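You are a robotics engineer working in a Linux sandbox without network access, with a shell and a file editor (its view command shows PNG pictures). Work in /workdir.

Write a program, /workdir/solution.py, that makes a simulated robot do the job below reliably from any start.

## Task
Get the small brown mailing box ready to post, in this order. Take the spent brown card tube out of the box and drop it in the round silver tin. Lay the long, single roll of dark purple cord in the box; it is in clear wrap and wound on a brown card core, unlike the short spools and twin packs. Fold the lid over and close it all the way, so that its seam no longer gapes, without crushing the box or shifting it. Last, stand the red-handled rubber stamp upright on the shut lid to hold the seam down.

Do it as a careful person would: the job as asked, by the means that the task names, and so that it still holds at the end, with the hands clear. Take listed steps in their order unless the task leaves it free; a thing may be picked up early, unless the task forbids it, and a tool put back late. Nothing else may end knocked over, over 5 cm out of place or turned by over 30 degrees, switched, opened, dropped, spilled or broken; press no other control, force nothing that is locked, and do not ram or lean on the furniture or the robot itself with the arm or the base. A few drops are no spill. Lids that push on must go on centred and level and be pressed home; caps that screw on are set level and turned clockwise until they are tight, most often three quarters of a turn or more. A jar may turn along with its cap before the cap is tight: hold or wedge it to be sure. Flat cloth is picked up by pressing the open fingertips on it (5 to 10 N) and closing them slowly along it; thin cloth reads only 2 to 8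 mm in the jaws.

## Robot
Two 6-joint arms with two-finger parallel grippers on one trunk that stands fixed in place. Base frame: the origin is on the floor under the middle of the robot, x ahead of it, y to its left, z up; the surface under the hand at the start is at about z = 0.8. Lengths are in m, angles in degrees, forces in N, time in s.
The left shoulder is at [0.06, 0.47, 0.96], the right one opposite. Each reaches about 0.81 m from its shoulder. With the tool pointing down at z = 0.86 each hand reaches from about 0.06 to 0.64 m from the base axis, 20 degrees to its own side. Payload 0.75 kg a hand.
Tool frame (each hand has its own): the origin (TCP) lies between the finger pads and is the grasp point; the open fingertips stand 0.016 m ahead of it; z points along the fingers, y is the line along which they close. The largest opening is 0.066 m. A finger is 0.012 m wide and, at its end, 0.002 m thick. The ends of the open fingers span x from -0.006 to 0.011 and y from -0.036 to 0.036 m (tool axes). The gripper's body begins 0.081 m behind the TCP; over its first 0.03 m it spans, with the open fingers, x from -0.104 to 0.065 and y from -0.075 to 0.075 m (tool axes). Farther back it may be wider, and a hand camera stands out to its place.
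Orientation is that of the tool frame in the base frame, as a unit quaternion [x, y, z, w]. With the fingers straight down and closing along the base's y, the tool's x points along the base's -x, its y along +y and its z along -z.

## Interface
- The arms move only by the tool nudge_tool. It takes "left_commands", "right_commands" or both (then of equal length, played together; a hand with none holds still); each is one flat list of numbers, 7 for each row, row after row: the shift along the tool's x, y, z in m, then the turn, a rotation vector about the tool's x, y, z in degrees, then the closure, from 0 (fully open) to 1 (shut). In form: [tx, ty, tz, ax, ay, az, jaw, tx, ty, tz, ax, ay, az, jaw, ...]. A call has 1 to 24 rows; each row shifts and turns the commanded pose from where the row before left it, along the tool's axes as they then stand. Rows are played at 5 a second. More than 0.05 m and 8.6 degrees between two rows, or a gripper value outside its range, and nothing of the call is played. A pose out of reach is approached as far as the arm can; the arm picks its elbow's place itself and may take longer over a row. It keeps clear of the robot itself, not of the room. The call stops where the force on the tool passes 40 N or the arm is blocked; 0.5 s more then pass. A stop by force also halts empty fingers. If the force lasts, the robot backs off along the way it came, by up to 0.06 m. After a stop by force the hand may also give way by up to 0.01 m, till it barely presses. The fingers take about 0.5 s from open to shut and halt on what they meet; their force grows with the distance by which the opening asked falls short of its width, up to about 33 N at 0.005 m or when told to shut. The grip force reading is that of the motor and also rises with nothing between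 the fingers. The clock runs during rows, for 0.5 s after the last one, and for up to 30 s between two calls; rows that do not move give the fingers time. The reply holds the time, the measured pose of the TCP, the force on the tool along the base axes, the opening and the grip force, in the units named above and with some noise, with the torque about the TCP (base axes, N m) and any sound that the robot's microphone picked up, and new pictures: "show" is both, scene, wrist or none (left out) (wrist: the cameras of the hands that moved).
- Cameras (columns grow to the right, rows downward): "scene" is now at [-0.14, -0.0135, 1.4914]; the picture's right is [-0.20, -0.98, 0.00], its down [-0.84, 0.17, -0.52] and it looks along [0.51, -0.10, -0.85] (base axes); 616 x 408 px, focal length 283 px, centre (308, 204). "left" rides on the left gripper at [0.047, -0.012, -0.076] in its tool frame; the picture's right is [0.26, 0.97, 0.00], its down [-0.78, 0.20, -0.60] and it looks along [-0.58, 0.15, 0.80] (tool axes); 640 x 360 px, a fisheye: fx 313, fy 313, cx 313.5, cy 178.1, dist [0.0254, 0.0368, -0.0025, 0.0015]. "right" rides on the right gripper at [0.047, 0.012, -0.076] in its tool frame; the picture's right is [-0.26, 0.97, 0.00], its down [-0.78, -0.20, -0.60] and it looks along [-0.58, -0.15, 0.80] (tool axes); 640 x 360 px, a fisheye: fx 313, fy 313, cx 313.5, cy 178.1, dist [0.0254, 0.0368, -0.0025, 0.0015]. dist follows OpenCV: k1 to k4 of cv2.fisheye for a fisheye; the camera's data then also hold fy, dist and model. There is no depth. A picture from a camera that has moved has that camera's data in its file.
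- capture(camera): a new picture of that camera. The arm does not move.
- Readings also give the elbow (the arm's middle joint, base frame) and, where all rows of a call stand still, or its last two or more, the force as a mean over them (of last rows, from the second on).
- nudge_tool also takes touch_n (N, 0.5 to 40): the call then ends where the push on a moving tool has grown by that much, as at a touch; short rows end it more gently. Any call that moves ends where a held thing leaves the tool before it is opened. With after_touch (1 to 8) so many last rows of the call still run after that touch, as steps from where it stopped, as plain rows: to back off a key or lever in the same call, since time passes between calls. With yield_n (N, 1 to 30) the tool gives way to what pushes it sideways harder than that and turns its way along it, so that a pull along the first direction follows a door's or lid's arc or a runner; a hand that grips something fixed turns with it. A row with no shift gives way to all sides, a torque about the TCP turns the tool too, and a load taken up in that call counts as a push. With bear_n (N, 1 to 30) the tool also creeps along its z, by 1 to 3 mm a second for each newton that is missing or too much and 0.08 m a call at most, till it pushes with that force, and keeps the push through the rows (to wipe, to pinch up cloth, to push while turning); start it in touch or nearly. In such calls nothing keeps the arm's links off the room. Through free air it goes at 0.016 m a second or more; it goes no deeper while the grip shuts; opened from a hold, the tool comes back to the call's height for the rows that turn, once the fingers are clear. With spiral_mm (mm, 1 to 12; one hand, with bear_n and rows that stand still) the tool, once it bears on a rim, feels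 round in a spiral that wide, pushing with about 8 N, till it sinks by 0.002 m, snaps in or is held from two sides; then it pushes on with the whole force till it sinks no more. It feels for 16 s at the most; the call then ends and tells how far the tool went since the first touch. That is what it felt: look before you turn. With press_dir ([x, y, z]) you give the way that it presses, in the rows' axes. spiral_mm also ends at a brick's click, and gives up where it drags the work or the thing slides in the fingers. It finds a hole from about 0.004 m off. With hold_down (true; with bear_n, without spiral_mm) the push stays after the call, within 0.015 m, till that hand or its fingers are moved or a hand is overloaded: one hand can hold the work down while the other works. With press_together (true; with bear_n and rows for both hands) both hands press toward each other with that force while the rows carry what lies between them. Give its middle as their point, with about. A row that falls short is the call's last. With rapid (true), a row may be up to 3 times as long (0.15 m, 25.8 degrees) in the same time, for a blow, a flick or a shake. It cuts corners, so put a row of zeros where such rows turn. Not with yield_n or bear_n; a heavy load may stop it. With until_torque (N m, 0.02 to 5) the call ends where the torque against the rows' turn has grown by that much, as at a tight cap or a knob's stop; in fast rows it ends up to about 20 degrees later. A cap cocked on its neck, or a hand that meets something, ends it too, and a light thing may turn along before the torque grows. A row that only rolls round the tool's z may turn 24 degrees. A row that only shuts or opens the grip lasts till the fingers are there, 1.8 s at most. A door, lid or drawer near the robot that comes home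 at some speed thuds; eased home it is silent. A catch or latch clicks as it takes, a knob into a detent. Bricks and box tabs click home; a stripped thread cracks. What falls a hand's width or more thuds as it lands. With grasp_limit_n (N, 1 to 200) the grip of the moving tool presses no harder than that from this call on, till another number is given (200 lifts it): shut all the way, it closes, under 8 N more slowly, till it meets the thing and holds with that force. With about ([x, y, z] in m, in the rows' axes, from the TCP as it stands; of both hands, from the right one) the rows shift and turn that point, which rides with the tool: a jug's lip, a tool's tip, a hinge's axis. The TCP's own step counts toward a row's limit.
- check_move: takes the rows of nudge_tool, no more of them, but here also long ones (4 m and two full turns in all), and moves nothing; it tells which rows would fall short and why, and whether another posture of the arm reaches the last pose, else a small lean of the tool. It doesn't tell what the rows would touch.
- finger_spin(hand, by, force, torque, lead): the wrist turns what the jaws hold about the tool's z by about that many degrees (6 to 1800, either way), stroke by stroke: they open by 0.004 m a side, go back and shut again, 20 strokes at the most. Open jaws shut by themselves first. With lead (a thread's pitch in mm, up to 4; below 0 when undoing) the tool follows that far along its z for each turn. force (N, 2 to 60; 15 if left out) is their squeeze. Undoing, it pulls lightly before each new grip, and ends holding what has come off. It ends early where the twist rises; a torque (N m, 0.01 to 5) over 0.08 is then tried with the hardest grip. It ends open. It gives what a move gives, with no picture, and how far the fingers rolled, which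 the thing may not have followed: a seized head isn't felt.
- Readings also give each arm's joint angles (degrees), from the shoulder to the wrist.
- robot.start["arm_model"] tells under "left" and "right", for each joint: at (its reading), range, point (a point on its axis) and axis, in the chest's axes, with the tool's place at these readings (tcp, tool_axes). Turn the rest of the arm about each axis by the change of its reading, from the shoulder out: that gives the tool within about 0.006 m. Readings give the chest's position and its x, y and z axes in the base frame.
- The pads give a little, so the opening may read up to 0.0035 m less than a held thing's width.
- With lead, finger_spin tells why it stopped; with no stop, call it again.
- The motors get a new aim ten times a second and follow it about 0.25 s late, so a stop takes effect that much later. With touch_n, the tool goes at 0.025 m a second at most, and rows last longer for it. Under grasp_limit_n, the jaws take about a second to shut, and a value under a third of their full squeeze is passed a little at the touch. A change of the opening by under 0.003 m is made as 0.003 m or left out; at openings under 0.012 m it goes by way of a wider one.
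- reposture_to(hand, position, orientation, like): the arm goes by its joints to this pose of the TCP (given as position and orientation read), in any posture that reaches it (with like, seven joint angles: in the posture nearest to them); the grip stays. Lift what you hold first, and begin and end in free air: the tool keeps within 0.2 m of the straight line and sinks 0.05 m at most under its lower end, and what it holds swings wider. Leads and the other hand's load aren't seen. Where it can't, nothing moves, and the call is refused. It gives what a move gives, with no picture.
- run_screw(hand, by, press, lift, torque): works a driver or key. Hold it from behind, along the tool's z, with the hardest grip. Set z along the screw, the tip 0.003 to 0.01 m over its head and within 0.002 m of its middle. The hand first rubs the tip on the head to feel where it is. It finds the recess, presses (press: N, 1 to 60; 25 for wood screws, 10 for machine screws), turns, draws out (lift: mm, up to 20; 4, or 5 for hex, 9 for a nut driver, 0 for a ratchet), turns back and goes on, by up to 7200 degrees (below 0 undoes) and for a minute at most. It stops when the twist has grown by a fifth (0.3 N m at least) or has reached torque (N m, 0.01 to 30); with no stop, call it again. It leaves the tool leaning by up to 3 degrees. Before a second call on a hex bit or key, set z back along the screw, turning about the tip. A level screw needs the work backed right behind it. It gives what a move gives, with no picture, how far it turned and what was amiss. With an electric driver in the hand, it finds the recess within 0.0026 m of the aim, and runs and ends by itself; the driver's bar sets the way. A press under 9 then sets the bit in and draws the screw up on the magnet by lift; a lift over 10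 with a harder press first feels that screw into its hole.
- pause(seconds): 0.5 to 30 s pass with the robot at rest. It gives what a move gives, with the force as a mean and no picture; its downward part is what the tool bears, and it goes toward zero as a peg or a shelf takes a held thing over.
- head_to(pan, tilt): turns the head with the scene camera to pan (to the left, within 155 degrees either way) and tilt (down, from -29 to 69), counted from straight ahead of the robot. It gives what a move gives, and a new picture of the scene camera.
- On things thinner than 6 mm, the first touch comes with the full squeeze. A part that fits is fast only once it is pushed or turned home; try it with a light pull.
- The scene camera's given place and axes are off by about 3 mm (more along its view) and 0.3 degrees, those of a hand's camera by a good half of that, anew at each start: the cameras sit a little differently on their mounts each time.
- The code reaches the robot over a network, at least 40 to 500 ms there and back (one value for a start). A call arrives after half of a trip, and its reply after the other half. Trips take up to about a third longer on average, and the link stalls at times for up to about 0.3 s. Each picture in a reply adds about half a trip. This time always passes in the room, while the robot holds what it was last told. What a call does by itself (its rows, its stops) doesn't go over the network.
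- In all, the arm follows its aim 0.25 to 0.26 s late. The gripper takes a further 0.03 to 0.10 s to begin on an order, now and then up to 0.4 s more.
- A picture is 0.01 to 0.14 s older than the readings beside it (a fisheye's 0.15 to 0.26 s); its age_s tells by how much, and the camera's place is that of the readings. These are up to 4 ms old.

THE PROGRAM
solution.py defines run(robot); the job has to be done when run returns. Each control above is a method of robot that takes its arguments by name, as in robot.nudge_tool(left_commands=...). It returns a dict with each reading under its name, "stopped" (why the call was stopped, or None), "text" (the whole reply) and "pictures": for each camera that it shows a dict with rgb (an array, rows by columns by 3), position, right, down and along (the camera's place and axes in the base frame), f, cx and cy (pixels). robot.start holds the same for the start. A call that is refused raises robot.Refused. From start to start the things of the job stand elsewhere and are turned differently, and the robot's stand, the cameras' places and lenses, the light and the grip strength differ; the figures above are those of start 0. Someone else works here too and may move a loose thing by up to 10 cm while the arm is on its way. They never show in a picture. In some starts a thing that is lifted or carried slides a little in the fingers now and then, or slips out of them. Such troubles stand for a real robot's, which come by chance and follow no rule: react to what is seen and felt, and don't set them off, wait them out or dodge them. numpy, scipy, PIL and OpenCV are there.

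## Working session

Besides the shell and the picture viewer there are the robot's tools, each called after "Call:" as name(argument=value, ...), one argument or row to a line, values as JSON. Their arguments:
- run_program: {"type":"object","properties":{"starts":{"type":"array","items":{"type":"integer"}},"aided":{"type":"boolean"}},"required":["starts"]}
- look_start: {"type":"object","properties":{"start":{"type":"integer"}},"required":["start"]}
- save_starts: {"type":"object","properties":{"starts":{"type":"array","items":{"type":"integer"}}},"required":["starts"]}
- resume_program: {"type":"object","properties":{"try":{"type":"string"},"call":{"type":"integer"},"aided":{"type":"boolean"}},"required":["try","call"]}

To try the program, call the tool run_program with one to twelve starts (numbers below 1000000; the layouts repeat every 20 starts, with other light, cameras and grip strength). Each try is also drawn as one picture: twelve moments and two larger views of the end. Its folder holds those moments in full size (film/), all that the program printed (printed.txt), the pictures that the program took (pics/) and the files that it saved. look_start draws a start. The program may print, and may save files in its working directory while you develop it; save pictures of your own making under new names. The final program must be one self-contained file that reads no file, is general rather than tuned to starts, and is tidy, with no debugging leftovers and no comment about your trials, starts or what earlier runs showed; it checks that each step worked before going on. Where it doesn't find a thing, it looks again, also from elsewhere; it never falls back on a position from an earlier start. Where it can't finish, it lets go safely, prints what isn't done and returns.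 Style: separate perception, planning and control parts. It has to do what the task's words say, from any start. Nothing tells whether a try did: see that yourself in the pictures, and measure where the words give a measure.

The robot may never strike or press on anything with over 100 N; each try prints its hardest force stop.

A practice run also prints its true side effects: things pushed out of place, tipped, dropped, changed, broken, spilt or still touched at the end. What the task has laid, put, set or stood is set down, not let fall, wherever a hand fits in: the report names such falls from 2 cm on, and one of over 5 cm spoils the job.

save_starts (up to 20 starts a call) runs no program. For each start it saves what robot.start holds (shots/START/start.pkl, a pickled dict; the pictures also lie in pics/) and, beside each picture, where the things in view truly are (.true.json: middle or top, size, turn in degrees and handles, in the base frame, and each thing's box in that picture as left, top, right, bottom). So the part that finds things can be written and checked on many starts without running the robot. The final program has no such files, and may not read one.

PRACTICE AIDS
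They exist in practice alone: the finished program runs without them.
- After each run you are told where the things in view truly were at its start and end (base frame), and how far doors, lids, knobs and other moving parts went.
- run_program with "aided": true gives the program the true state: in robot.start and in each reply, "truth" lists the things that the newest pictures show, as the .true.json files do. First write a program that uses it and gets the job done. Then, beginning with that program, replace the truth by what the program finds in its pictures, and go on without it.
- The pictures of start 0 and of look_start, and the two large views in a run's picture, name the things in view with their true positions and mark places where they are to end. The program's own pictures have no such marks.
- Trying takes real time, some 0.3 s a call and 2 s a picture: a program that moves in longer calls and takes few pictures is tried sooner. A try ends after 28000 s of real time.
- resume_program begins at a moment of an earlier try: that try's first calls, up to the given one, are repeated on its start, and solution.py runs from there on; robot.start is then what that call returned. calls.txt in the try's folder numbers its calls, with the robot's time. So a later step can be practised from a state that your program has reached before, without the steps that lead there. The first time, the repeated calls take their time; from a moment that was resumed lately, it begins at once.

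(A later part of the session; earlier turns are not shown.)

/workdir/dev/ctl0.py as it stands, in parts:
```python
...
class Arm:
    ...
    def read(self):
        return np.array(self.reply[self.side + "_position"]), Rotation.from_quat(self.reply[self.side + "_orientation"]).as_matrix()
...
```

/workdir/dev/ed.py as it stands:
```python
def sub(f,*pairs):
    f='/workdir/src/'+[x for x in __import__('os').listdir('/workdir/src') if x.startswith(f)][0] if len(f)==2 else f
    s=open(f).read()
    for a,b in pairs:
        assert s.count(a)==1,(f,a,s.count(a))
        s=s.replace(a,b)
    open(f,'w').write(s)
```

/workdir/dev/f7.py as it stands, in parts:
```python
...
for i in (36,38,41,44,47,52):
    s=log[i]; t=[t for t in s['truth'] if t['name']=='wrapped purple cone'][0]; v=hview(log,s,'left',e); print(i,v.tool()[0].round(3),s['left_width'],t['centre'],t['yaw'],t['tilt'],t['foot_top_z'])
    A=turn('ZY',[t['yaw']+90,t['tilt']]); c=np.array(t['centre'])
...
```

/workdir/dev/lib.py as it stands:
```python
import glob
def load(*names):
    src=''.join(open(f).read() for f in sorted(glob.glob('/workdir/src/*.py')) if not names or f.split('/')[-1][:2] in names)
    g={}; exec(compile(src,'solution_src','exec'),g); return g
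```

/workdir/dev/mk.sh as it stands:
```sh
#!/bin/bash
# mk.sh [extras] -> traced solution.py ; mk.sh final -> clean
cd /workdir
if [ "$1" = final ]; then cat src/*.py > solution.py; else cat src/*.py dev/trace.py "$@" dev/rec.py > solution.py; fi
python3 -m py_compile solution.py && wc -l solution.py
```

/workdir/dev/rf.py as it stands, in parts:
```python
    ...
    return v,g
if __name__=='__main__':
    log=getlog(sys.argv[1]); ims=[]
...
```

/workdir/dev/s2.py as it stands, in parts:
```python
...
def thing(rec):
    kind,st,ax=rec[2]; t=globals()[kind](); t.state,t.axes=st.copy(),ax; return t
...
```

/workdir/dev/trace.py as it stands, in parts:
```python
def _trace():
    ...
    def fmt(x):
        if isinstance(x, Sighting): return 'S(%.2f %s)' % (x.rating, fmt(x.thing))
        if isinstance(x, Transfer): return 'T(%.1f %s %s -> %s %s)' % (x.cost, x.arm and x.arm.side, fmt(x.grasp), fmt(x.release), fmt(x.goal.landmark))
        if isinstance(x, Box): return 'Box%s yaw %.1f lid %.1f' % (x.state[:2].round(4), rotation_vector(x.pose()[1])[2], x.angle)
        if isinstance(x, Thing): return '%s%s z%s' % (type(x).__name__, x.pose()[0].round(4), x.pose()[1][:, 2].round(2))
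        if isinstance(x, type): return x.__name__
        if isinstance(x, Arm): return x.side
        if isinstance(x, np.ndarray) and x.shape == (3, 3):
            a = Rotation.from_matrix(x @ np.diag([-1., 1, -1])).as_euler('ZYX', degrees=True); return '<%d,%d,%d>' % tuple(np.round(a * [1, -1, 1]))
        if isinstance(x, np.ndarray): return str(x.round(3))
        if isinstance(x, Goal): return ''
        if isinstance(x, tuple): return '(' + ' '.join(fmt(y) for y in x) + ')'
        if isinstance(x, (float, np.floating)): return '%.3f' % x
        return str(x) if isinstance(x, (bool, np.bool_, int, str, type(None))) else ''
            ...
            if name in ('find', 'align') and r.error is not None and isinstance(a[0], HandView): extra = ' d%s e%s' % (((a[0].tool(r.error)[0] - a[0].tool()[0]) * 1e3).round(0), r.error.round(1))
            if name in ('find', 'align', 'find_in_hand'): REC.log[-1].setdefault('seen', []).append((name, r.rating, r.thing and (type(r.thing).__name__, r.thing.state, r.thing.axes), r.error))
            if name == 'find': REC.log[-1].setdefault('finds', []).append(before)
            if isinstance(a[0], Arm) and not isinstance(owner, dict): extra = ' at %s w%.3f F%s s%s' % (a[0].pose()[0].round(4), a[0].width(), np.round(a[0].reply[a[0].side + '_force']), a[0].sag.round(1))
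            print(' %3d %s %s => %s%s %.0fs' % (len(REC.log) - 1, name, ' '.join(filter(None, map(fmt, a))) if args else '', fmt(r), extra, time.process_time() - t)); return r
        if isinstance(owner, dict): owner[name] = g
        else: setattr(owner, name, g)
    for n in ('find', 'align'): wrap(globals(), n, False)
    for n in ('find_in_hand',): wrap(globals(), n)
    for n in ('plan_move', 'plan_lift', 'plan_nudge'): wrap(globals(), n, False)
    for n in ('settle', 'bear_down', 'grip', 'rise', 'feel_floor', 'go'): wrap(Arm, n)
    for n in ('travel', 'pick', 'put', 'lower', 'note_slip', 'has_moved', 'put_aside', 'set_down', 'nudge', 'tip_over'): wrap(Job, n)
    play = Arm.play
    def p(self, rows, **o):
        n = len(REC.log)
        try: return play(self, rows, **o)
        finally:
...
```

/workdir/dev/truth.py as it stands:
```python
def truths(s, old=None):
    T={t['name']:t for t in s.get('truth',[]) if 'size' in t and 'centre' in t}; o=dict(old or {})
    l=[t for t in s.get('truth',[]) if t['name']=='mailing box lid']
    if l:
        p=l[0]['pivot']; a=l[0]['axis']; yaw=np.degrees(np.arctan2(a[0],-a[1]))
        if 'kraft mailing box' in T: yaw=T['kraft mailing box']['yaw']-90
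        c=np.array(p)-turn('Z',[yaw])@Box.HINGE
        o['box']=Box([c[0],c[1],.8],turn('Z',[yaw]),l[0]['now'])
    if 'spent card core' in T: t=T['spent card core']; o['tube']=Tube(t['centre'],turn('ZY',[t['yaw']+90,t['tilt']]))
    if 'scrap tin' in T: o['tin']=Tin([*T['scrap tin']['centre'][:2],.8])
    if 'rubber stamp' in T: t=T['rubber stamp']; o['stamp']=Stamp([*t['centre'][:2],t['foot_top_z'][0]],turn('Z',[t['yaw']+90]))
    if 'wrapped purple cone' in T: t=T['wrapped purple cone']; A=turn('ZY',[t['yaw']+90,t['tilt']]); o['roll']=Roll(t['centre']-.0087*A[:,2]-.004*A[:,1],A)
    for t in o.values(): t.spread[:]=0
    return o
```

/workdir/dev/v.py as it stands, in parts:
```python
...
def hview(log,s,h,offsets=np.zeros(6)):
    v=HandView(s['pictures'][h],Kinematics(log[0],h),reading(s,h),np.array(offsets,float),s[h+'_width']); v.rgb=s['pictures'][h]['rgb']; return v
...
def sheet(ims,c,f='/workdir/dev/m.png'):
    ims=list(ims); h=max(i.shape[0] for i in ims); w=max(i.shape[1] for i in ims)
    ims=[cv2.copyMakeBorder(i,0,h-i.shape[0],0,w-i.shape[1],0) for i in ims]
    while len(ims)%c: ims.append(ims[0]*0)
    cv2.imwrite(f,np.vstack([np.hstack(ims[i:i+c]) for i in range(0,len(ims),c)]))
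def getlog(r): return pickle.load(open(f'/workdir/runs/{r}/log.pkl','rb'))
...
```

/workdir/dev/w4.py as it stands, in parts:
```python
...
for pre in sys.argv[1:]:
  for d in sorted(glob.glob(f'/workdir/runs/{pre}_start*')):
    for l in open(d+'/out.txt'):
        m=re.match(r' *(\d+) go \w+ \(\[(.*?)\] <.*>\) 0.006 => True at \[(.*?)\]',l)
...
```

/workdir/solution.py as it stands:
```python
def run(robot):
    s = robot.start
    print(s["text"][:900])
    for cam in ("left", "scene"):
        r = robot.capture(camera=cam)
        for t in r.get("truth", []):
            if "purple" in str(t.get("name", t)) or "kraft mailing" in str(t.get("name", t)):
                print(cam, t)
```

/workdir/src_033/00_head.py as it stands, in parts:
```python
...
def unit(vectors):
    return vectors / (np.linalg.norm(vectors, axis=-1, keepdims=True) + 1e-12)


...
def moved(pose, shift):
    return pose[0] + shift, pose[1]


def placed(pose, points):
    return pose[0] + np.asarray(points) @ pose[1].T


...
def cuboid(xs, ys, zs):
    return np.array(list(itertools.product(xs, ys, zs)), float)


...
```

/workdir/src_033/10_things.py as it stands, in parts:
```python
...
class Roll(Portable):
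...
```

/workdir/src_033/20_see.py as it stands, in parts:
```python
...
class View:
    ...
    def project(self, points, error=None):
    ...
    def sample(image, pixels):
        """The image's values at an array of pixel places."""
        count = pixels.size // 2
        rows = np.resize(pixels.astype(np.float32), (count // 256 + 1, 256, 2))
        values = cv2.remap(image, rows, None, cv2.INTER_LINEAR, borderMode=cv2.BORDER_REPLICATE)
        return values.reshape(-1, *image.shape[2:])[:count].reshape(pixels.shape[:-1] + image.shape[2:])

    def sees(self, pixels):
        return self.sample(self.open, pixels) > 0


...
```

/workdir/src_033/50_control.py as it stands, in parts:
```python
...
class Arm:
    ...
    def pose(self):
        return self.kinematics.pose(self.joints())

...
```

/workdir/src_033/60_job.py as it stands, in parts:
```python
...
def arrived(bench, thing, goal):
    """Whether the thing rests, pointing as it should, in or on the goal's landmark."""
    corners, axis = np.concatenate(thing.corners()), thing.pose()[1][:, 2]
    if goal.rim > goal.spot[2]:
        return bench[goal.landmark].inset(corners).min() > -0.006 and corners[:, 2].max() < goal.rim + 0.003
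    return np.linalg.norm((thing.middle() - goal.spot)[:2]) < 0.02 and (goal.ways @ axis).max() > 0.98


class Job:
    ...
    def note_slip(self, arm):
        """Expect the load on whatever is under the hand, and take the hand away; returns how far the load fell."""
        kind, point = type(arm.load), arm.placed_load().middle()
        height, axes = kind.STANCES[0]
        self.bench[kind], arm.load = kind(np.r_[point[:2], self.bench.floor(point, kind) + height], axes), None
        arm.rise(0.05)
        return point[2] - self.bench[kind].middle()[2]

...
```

View /workdir/dev/m.png

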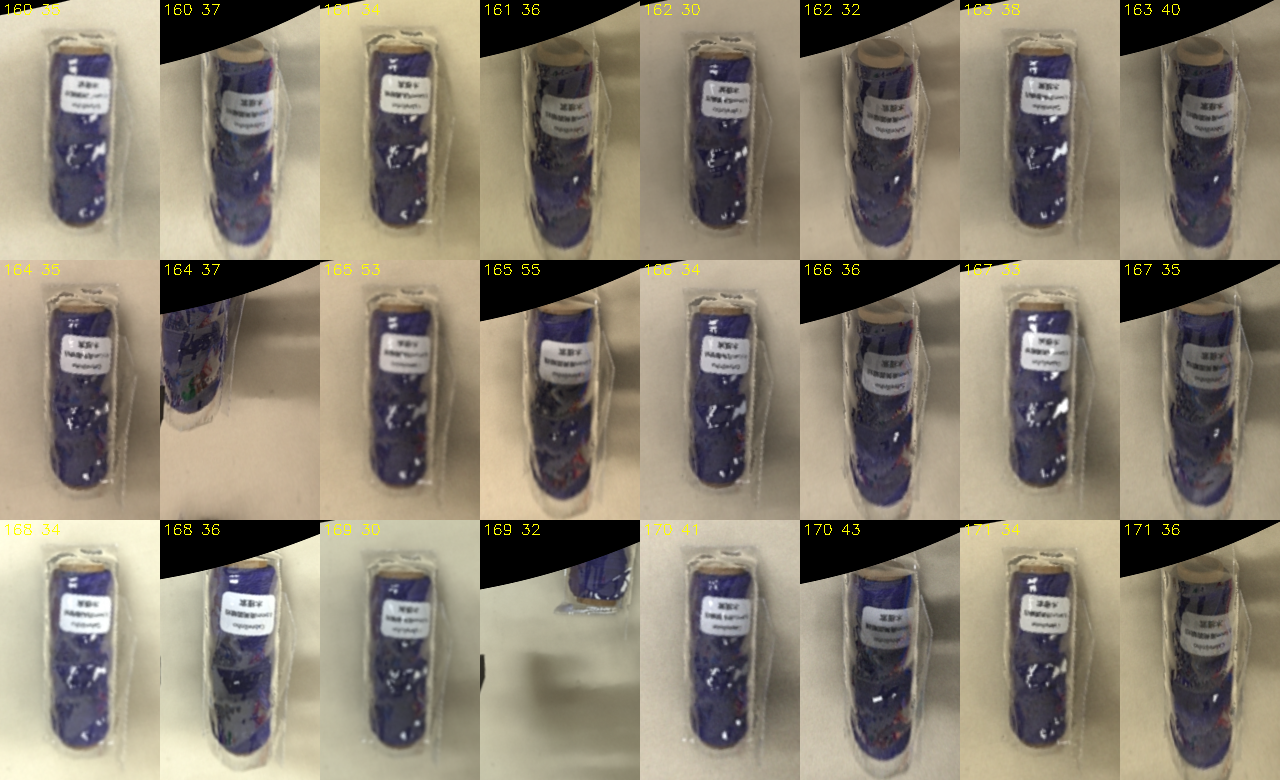

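```bash
cd /workdir/dev && cat > n2.py <<'E'
from v import *
import glob
out=[]
for d in sorted(glob.glob('/workdir/runs/0[12][0-9]_start*')+glob.glob('/workdir/runs/03[014]_start*')):
    r=d.split('/')[-1]
    if int(r[:3])<19 or not glob.glob(d+'/log.pkl'): continue
    log=getlog(r)
    for i,s in enumerate(log):
        for k,(nm,rt,t,e) in enumerate(s.get('seen',[])):
            if t and t[0]=='Roll' and 'scene' not in s['pictures'] and nm=='find' and rt>0.5:
                h=list(s['pictures'])[0]
                tr=[x for x in s.get('truth',[]) if x['name']=='wrapped purple cone']
                out.append((r,i,h,{k:s[k] for k in s if k.startswith(h+'_') or k=='pictures'},{k:log[0][k] for k in('arm_model','chest position')},t,e,tr[0] if tr else None))
pickle.dump(out,open('/tmp/rolls.pkl','wb')); print(len(out),sum(o[-1] is not None for o in out))
E
python3 n2.py && cat > n3.py <<'E'
from v import *
R=pickle.load(open('/tmp/rolls.pkl','rb'))
def get(o):
    r,i,h,s,s0,t,e,tr=o; th=Roll(); th.state,th.axes=t[1],t[2]
    return hview([s0],s,h,e),th,tr
def unwrap(v,th):
    p,ax=th.pose(); a=ax[:,2]; a=a*np.sign(a[0]-a[1]); b=unit(np.cross(UP,a)); u=np.cross(a,b)
    S,T=np.meshgrid(np.arange(-0.05,0.05,0.0005),np.radians(np.arange(-90,90,1.5)),indexing='ij')
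    px=v.project(p+S[...,None]*a+Roll.RADIUS*(np.sin(T)[...,None]*b+np.cos(T)[...,None]*u))
    return cv2.remap(v.rgb[...,::-1].copy(),px.astype(np.float32),None,cv2.INTER_LINEAR)
if __name__=='__main__':
    ims=[]
    for o in [o for o in R if o[0][:3]=='026'][:30]:
        v,th,tr=get(o); im=unwrap(v,th); im[::20,:5]=255; im[-5:,::20]=255
        cv2.putText(im,o[0][9:]+' %d'%o[1],(2,14),0,.5,(0,255,255),1); ims.append(im)
    sheet(ims,10)
E
python3 n3.py
```

```text
366 219
```

View /workdir/dev/m.png

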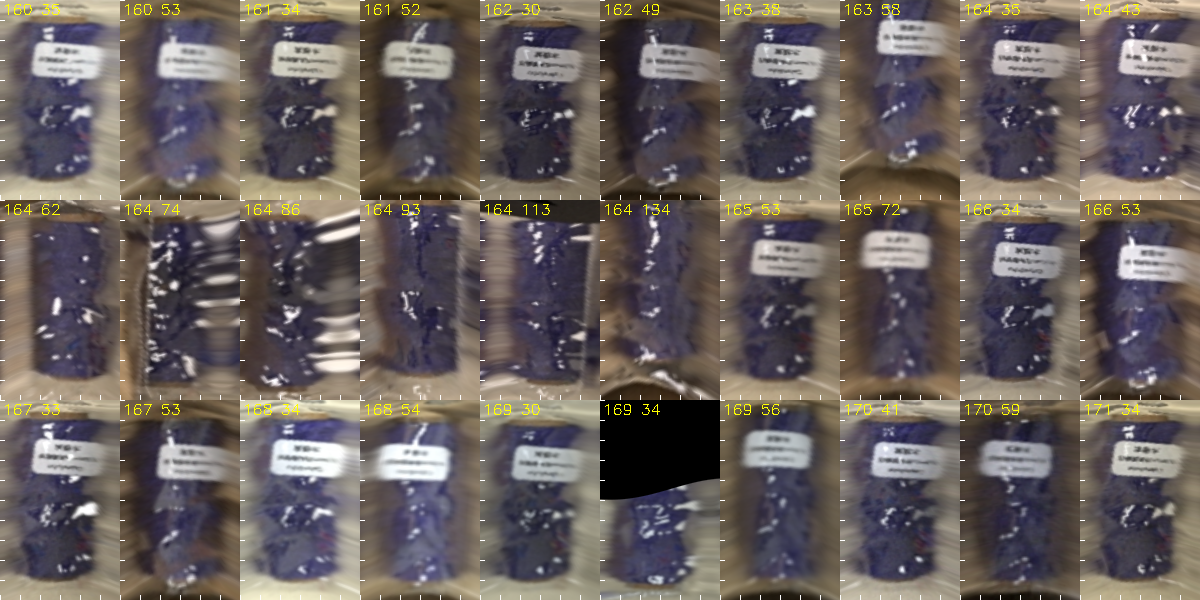

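```bash
cd /workdir/dev && cat > n4.py <<'E'
from n3 import *
def contrast(view, roll):
    position, axes = roll.pose(); axis = axes[:,2]
    across = unit(np.cross(UP, axis)); top = np.cross(axis, across)
    along = np.arange(-0.036, 0.0361, 0.001); ang = np.radians(np.arange(-24, 25, 4))
    pts = position + along[:,None,None]*axis + Roll.RADIUS*(np.sin(ang)[:,None]*across + np.cos(ang)[:,None]*top)
    px = view.project(pts); tone = view.sample(view.logs, px)[...,1] * view.sees(px)
    w = np.lib.stride_tricks.sliding_window_view(tone, 15, 0)
    sc = np.percentile(w, 40, axis=(1,2)) - np.median(tone[tone>0])
    c = along[7:-7]; k = sc.argmax()
    return sc[k], c[k]
def phi(tr):
    if not tr: return np.nan
    h=tr['foot_top_z'][1]-tr['foot_top_z'][0]; t=np.radians(tr['tilt']); h=(h-0.108*abs(np.cos(t)))/abs(np.sin(t))
    return h
res=[]
for o in R:
    v,th,tr=get(o); c,s=contrast(v,th); res.append((c,s,o,tr))
res.sort(key=lambda r:r[0])
print(np.round([r[0] for r in res],2))
ims=[]
for c,s,o,tr in res:
    if 0.2<c<0.8:
        v,th,tr=get(o); im=unwrap(v,th)
        cv2.putText(im,o[0][1:3]+'_'+o[0][9:]+' %d'%o[1],(2,14),0,.45,(0,255,255),1); cv2.putText(im,'%.2f %d'%(c,s*1e3),(2,175),0,.45,(0,255,255),1)
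        if tr: cv2.putText(im,'z%.3f h%.3f'%(tr['centre'][2],phi(tr)),(2,194),0,.4,(0,255,0),1)
        ims.append(im)
print(len(ims)); sheet(ims[-55:],11)
E
python3 n4.py
```

```text
[-0.06 -0.02 -0.02 -0.01 -0.01 -0.   -0.    0.    0.    0.    0.    0.01  0.01  0.01  0.01  0.01  0.01  0.01  0.01  0.02  0.02  0.02  0.02  0.02  0.02  0.02  0.02  0.02  0.02  0.02  0.03  0.03  0.03
  0.03  0.03  0.03  0.03  0.03  0.03  0.03  0.04  0.04  0.04  0.04  0.04  0.04  0.04  0.04  0.04  0.04  0.04  0.04  0.04  0.04  0.04  0.05  0.05  0.05  0.05  0.05  0.05  0.05  0.05  0.05  0.05  0.05
  0.05  0.05  0.05  0.06  0.06  0.06  0.06  0.06  0.06  0.06  0.06  0.06  0.06  0.06  0.07  0.07  0.07  0.07  0.07  0.07  0.07  0.07  0.08  0.08  0.08  0.08  0.09  0.09  0.09  0.09  0.09  0.1   0.1
  0.1   0.1   0.1   0.11  0.11  0.11  0.11  0.11  0.11  0.12  0.12  0.13  0.13  0.13  0.14  0.21  0.31  0.36  0.44  0.5   0.52  0.61  0.63  0.64  0.65  0.66  0.69  0.69  0.7   0.7   0.7   0.7   0.73
  0.74  0.74  0.74  0.74  0.74  0.75  0.75  0.75  0.75  0.75  0.75  0.75  0.76  0.76  0.76  0.76  0.77  0.77  0.77  0.77  0.77  0.77  0.77  0.78  0.78  0.78  0.78  0.78  0.78  0.78  0.78  0.78  0.78
  0.79  0.79  0.79  0.79  0.79  0.79  0.79  0.79  0.79  0.8   0.8   0.8   0.8   0.8   0.8   0.8   0.8   0.8   0.8   0.81  0.81  0.81  0.81  0.81  0.82  0.82  0.82  0.82  0.82  0.82  0.83  0.83  0.83
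  0.83  0.83  0.83  0.83  0.83  0.84  0.84  0.84  0.84  0.84  0.84  0.84  0.84  0.85  0.85  0.85  0.85  0.85  0.85  0.85  0.86  0.86  0.86  0.86  0.86  0.86  0.86  0.86  0.86  0.86  0.86  0.86  0.87
  0.87  0.87  0.87  0.87  0.87  0.87  0.87  0.87  0.87  0.87  0.87  0.88  0.88  0.88  0.88  0.88  0.88  0.88  0.88  0.88  0.88  0.88  0.88  0.88  0.88  0.89  0.89  0.89  0.89  0.89  0.89  0.89  0.89
  0.89  0.89  0.89  0.89  0.89  0.9   0.9   0.9   0.9   0.9   0.9   0.9   0.9   0.9   0.9   0.9   0.9   0.9   0.9   0.9   0.9   0.91  0.91  0.91  0.91  0.91  0.91  0.91  0.91  0.91  0.91  0.91  0.91
  0.91  0.91  0.91  0.91  0.91  0.92  0.92  0.92  0.92  0.92  0.92  0.92  0.92  0.92  0.92  0.92  0.92  0.92  0.92  0.92  0.92  0.93  0.93  0.93  0.93  0.93  0.93  0.93  0.93  0.93  0.93  0.94  0.94
  0.94  0.94  0.94  0.94  0.94  0.94  0.95  0.95  0.95  0.95  0.95  0.95  0.95  0.95  0.95  0.95  0.95  0.96  0.96  0.96  0.96  0.96  0.96  0.96  0.97  0.97  0.97  0.98  0.98  0.98  0.99  0.99  1.
  1.01  1.01  1.06]
65
```

View /workdir/dev/m.png

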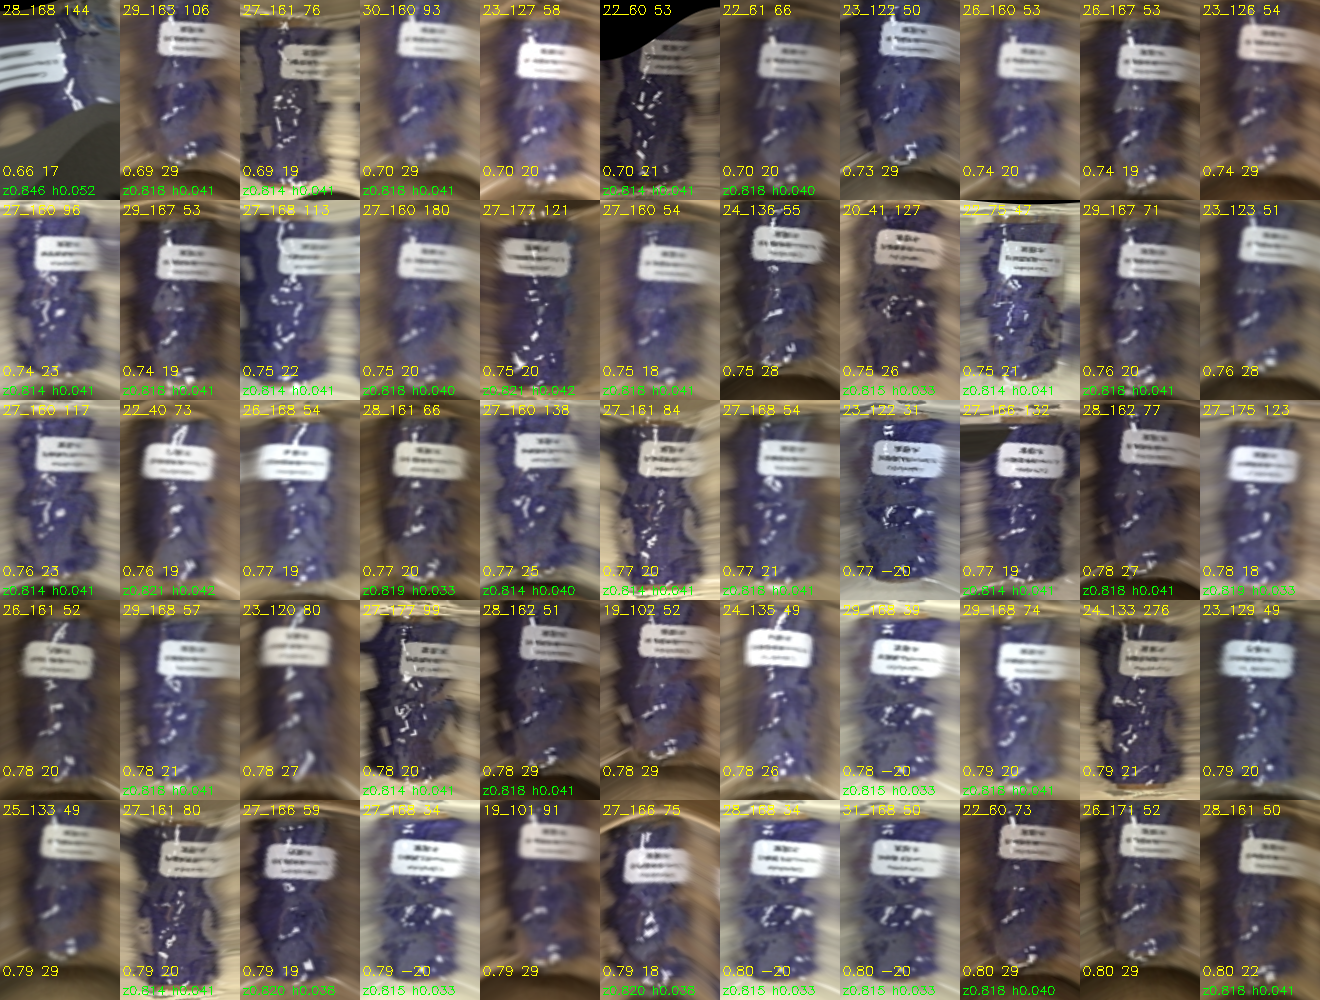

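```bash
cd /workdir/dev && cat >> n4.py <<'E'
print('--- with truth: contrast, s, z, h, tilt')
for c,s,o,tr in res:
    if tr and (0.13<c<0.7 or (c>=0.7 and phi(tr)>0.046)): print(o[0],o[1],'%.2f %d z%.3f h%.3f t%d'%(c,s*1e3,tr['centre'][2],phi(tr),tr['tilt']))
print('s range',sorted(round(abs(s)*1e3) for c,s,o,tr in res if c>0.4)[:12])
print('not up', sorted(round(phi(tr)*1e3) for c,s,o,tr in res if tr and c<0.4))
E
python3 n4.py | sed -n '/---/,$p'
```

```text
--- with truth: contrast, s, z, h, tilt
028_start160 86 0.14 -28 z0.813 h0.049 t91
020_start40 81 0.21 -28 z0.825 h0.056 t91
022_start40 54 0.31 29 z0.848 h0.041 t44
028_start168 149 0.36 -28 z0.815 h0.056 t92
022_start61 49 0.44 17 z0.814 h0.041 t91
027_start161 106 0.50 21 z0.818 h0.041 t91
028_start162 59 0.52 22 z0.818 h0.041 t91
027_start165 90 0.63 23 z0.814 h0.041 t91
031_start163 109 0.64 29 z0.818 h0.041 t91
028_start168 144 0.66 17 z0.846 h0.052 t98
029_start163 106 0.69 29 z0.818 h0.041 t91
027_start161 76 0.69 19 z0.814 h0.041 t91
029_start164 55 0.89 19 z0.822 h0.048 t91
027_start175 97 0.93 27 z0.822 h0.050 t91
s range [17, 17, 17, 17, 18, 18, 18, 18, 18, 18, 18, 18]
not up [33, 39, 40, 41, 41, 41, 41, 41, 41, 42, 42, 42, 42, 46, 48, 48, 48, 48, 49, 49, 49, 49, 49, 49, 49, 49, 50, 51, 51, 52, 52, 52, 52, 52, 52, 52, 52, 52, 52, 52, 52, 52, 52, 52, 52, 52, 53, 53, 54, 54, 54, 54, 54, 54, 54, 56, 56, 56, 56, 56, 56, 56, 56, 56, 56, 56, 56, 56, 56, 56, 56, 56, 56, 56, 56, 56, 56, 56, 56, 56, 56]
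```

```bash
cd /workdir/dev && cat ed.py && cat > e6.py <<'E'
from ed import sub
sub('10',
('''    ON_EDGE = 0.0         # if the fingers close further on it, it has to be rolled over first
''','''    flat = True           # False while it may lie on edge
'''),
('''    OPENINGS, SQUEEZE, WIDTH, WIDTHS, SLACK = (0.066, 0.054), 28.0, 0.043, (0.02, 0.052), 0.007
''','''    OPENINGS, SQUEEZE, WIDTH, WIDTHS, SLACK = (0.066, 0.054), 28.0, 0.044, (0.02, 0.052), 0.007
'''),
('''class Roll(Portable):
''','''class Roll(Portable):
    """A stiff seam stands out from its wrap; on edge, it would keep the lid from shutting.

    It is known to lie flat if its label shows on top. Its x is then up, its z points to the
    label's end and its y to the seam.
    """

'''),
('''    ON_EDGE = 0.034       # on edge, the stiff seam of its wrap would stand higher than the box
    PITCHES = ()          # from so close, the glare on the wrap hides its ends
''','''    PITCHES = ()          # from so close, the glare on the wrap hides its ends
    SEAM = 0.013          # how far the seam stands out
    ON_EDGE = 0.034       # if the fingers close further on it, the seam isn't between them
    LABEL = cuboid([RADIUS], np.arange(-0.003, 0.007, 0.001), np.arange(0.014, 0.029, 0.001))
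    flat = False

    def handle(self):
        return np.array([0, self.flat * self.SEAM / 2, 0])
'''))
sub('30',
('''def find_in_hand(view, load):''','''def read_label(view, roll):
    """The roll, known to lie flat if the top of one of its ends is as much brighter than the other as the label."""
    position, axis = roll.pose()[0], roll.pose()[1][:, 2]
    roll.flat = False
    for end, slip in itertools.product((axis, -axis), (0, 0.005, 0.01, -0.005)):
        side = unit(np.cross(end, UP))
        axes = np.c_[np.cross(side, end), side, end]
        pixels = view.project(placed((position + slip * end, axes), [Roll.LABEL, Roll.LABEL * [1, 1, -1]]))
        label, cord = view.sample(view.logs, pixels)[..., 1]
        if view.sees(pixels).mean() > 0.9 and np.percentile(label, 40) - np.median(cord) > 0.42:
            roll = roll.at(position, axes)
            roll.flat = True
            break
    return roll


def find_in_hand(view, load):'''))
sub('60',
('np.outer(np.arange(-0.012, 0.007, 0.002), ahead)','np.outer(np.arange(-0.018, 0.013, 0.002), ahead)'),
('''                self.bench[kind] = sighting.thing
                return
            next(hints)
            arm, tool''','''                self.bench[kind] = read_label(view, sighting.thing) if kind is Roll else sighting.thing
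                return
            next(hints)
            arm, tool'''),
('''        misses, fallen, tumbled = 0, False, False
''','''        misses, fallen, upside_down = 0, False, False
'''),
('''            goal = goal_on(self.bench)
            there = arrived(self.bench, self.bench[kind], goal)
            if there and not (fallen and tries < 10):
                return
            plan = (plan_lift if there else plan_move)(self.arms, self.bench, self.bench[kind], goal)
''','''            thing, goal = self.bench[kind], goal_on(self.bench)
            there = arrived(self.bench, thing, goal)
            if there and (not fallen and (thing.flat or upside_down) or tries > 9):
                return
            plan = (plan_lift if there else plan_move)(self.arms, self.bench, thing, goal)
'''),
('''                misses, tumbled = 0, True
''','''                misses, upside_down = 0, False
'''),
('''                on_edge = tumbled and width < kind.ON_EDGE
                misses, fallen, tumbled, tool = 0, False, False, plan.release[1]
                if on_edge:
''','''                upside_down = not thing.flat and width > Roll.ON_EDGE
                misses, fallen, tool = 0, False, plan.release[1]
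                if not (thing.flat or upside_down):
'''),
('''                fallen, tumbled = self.note_slip(arm) > 0.02 and kind is not Tube, True
''','''                fallen, upside_down = self.note_slip(arm) > 0.02 and kind is not Tube, False
'''))
E
python3 e6.py && cd .. && bash dev/mk.sh && cd dev && cat > n5.py <<'E'
from n3 import *
import collections
def phi(tr):
    h=tr['foot_top_z'][1]-tr['foot_top_z'][0]; t=np.radians(tr['tilt']); return (h-0.108*abs(np.cos(t)))/abs(np.sin(t))
def margin(view,roll):
    position, axis = roll.pose()[0], roll.pose()[1][:, 2]; out=[]
    for end, slip in itertools.product((axis, -axis), (0, 0.005, 0.01, -0.005)):
        side = unit(np.cross(end, UP)); axes = np.c_[np.cross(side, end), side, end]
        pixels = view.project(placed((position + slip * end, axes), [Roll.LABEL, Roll.LABEL * [1, 1, -1]]))
        label, cord = view.sample(view.logs, pixels)[..., 1]
        out.append((np.percentile(label, 40) - np.median(cord))*(view.sees(pixels).mean() > 0.9))
    return max(out)
res=[]
for o in R:
    v,th,tr=get(o); m=margin(v,th); r=read_label(v,th)
    err=None
    if tr and r.flat: err=(np.array(tr['centre'])-placed(r.pose(),r.handle()))@r.pose()[1]
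    res.append((m,o,tr,r,err))
res.sort(key=lambda r:r[0]); print(np.round([r[0] for r in res],2)[90:150])
E_=np.array([r[4] for r in res if r[4] is not None]); print('bbox centre - handle (x up,y seam,z end): median',np.median(E_,0).round(4),'pct',np.percentile(E_[:,1],[0,5,25,75,95,100]).round(4))
ims=[]
for c,o,tr,r,err in res:
    if 0.22<c<0.66:
        v,th,tr=get(o); im=unwrap(v,th)
        cv2.putText(im,o[0][1:3]+'_'+o[0][9:]+' %d'%o[1],(2,14),0,.45,(0,255,255),1); cv2.putText(im,'%.2f'%c,(2,175),0,.45,(0,255,255),1)
        if tr: cv2.putText(im,'z%.3f h%.3f'%(tr['centre'][2],phi(tr)),(2,194),0,.4,(0,255,0),1)
        ims.append(im)
print(len(ims)); sheet(ims[:33],11)
E
python3 n5.py
```

```text
def sub(f,*pairs):
    f='/workdir/src/'+[x for x in __import__('os').listdir('/workdir/src') if x.startswith(f)][0] if len(f)==2 else f
    s=open(f).read()
    for a,b in pairs:
        assert s.count(a)==1,(f,a,s.count(a))
        s=s.replace(a,b)
    open(f,'w').write(s)
1801 solution.py
[0.18 0.19 0.19 0.19 0.19 0.2  0.21 0.21 0.21 0.22 0.22 0.23 0.23 0.23 0.23 0.23 0.23 0.26 0.28 0.29 0.3  0.32 0.33 0.35 0.42 0.42 0.42 0.51 0.51 0.52 0.55 0.57 0.62 0.65 0.66 0.66 0.68 0.71 0.71
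 0.72 0.72 0.72 0.72 0.72 0.73 0.73 0.74 0.74 0.74 0.74 0.75 0.75 0.75 0.75 0.75 0.75 0.76 0.76 0.76 0.77]
bbox centre - handle (x up,y seam,z end): median [-0.0002 -0.001  -0.0116] pct [-0.0185 -0.0063 -0.0041  0.0018  0.0071  0.0121]
25
```

View /workdir/dev/m.png

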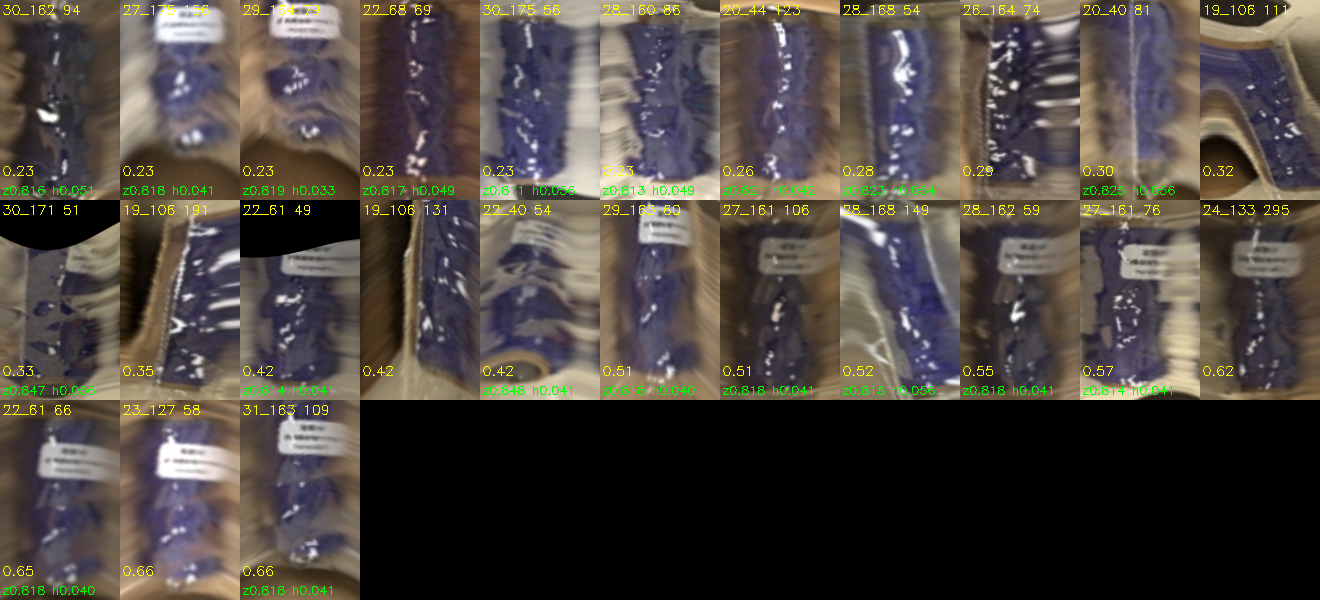

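```bash
cd /workdir/dev && python3 - <<'E'
from ed import sub
sub('30',('''    """The roll, known to lie flat if the top of one of its ends is as much brighter than the other as the label."""
    position, axis = roll.pose()[0], roll.pose()[1][:, 2]
    roll.flat = False
    for end, slip in itertools.product((axis, -axis), (0, 0.005, 0.01, -0.005)):
        side = unit(np.cross(end, UP))
        axes = np.c_[np.cross(side, end), side, end]
        pixels = view.project(placed((position + slip * end, axes), [Roll.LABEL, Roll.LABEL * [1, 1, -1]]))
        label, cord = view.sample(view.logs, pixels)[..., 1]
        if view.sees(pixels).mean() > 0.9 and np.percentile(label, 40) - np.median(cord) > 0.42:
            roll = roll.at(position, axes)
            roll.flat = True
            break
    return roll
''','''    """The roll, which is known to lie flat if the label makes the top of one end brighter than the other."""
    position, axis = roll.pose()[0], roll.pose()[1][:, 2]
    for end, shift in itertools.product((axis, -axis), (0, 0.005, 0.01)):
        side = unit(np.cross(end, UP))
        roll = roll.at(position, np.c_[np.cross(side, end), side, end])
        pixels = view.project(placed(moved(roll.pose(), shift * end), [Roll.LABEL, Roll.LABEL * [1, 1, -1]]))
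        label, cord = view.sample(view.logs, pixels)[..., 1]
        roll.flat = bool(view.sees(pixels).mean() > 0.9 and np.percentile(label, 40) - np.median(cord) > 0.43)
        if roll.flat:
            break
    return roll
'''))
sub('/workdir/dev/trace.py',("for n in ('find_in_hand',): wrap","for n in ('find_in_hand', 'read_label'): wrap"),
("return '%s%s z%s' % (type(x).__name__,","return '%s%s z%s' % (type(x).__name__ + ('' if x.__class__ is not Roll else '^' if x.flat else '?'),"))
E
cd .. && bash dev/mk.sh && cat > dev/n6.py <<'E'
from v import *
import glob,re
def h(tr):
    t=np.radians(tr['tilt']); return (tr['foot_top_z'][1]-tr['foot_top_z'][0]-0.108*abs(np.cos(t)))/abs(np.sin(t))
for pre in sys.argv[1:]:
  for d in sorted(glob.glob(f'/workdir/runs/{pre}_start*')):
    r=d.split('/')[-1]; log=getlog(r); txt=open(d+'/out.txt').read(); out=[]; last=None
    for i,s in enumerate(log):
        for x in s.get('truth',[]):
            if x['name']=='wrapped purple cone':
                k=(tuple(x['centre']),x['tilt'])
                if last is None or np.linalg.norm(np.subtract(k[0],last[0]))>0.003: out.append('%d:(%d %d %d) t%d h%d'%(i,*np.round(np.array(x['centre'])*1e3),x['tilt'],h(x)*1e3)); last=k
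    print(r[3:],re.findall(r'pick \w+ Roll.*=> (\S+)',txt),''.join(re.findall(r'read_label.*=> Roll(.)',txt)),' | '.join(out[1:6]))
E
```

```text
1799 solution.py
```

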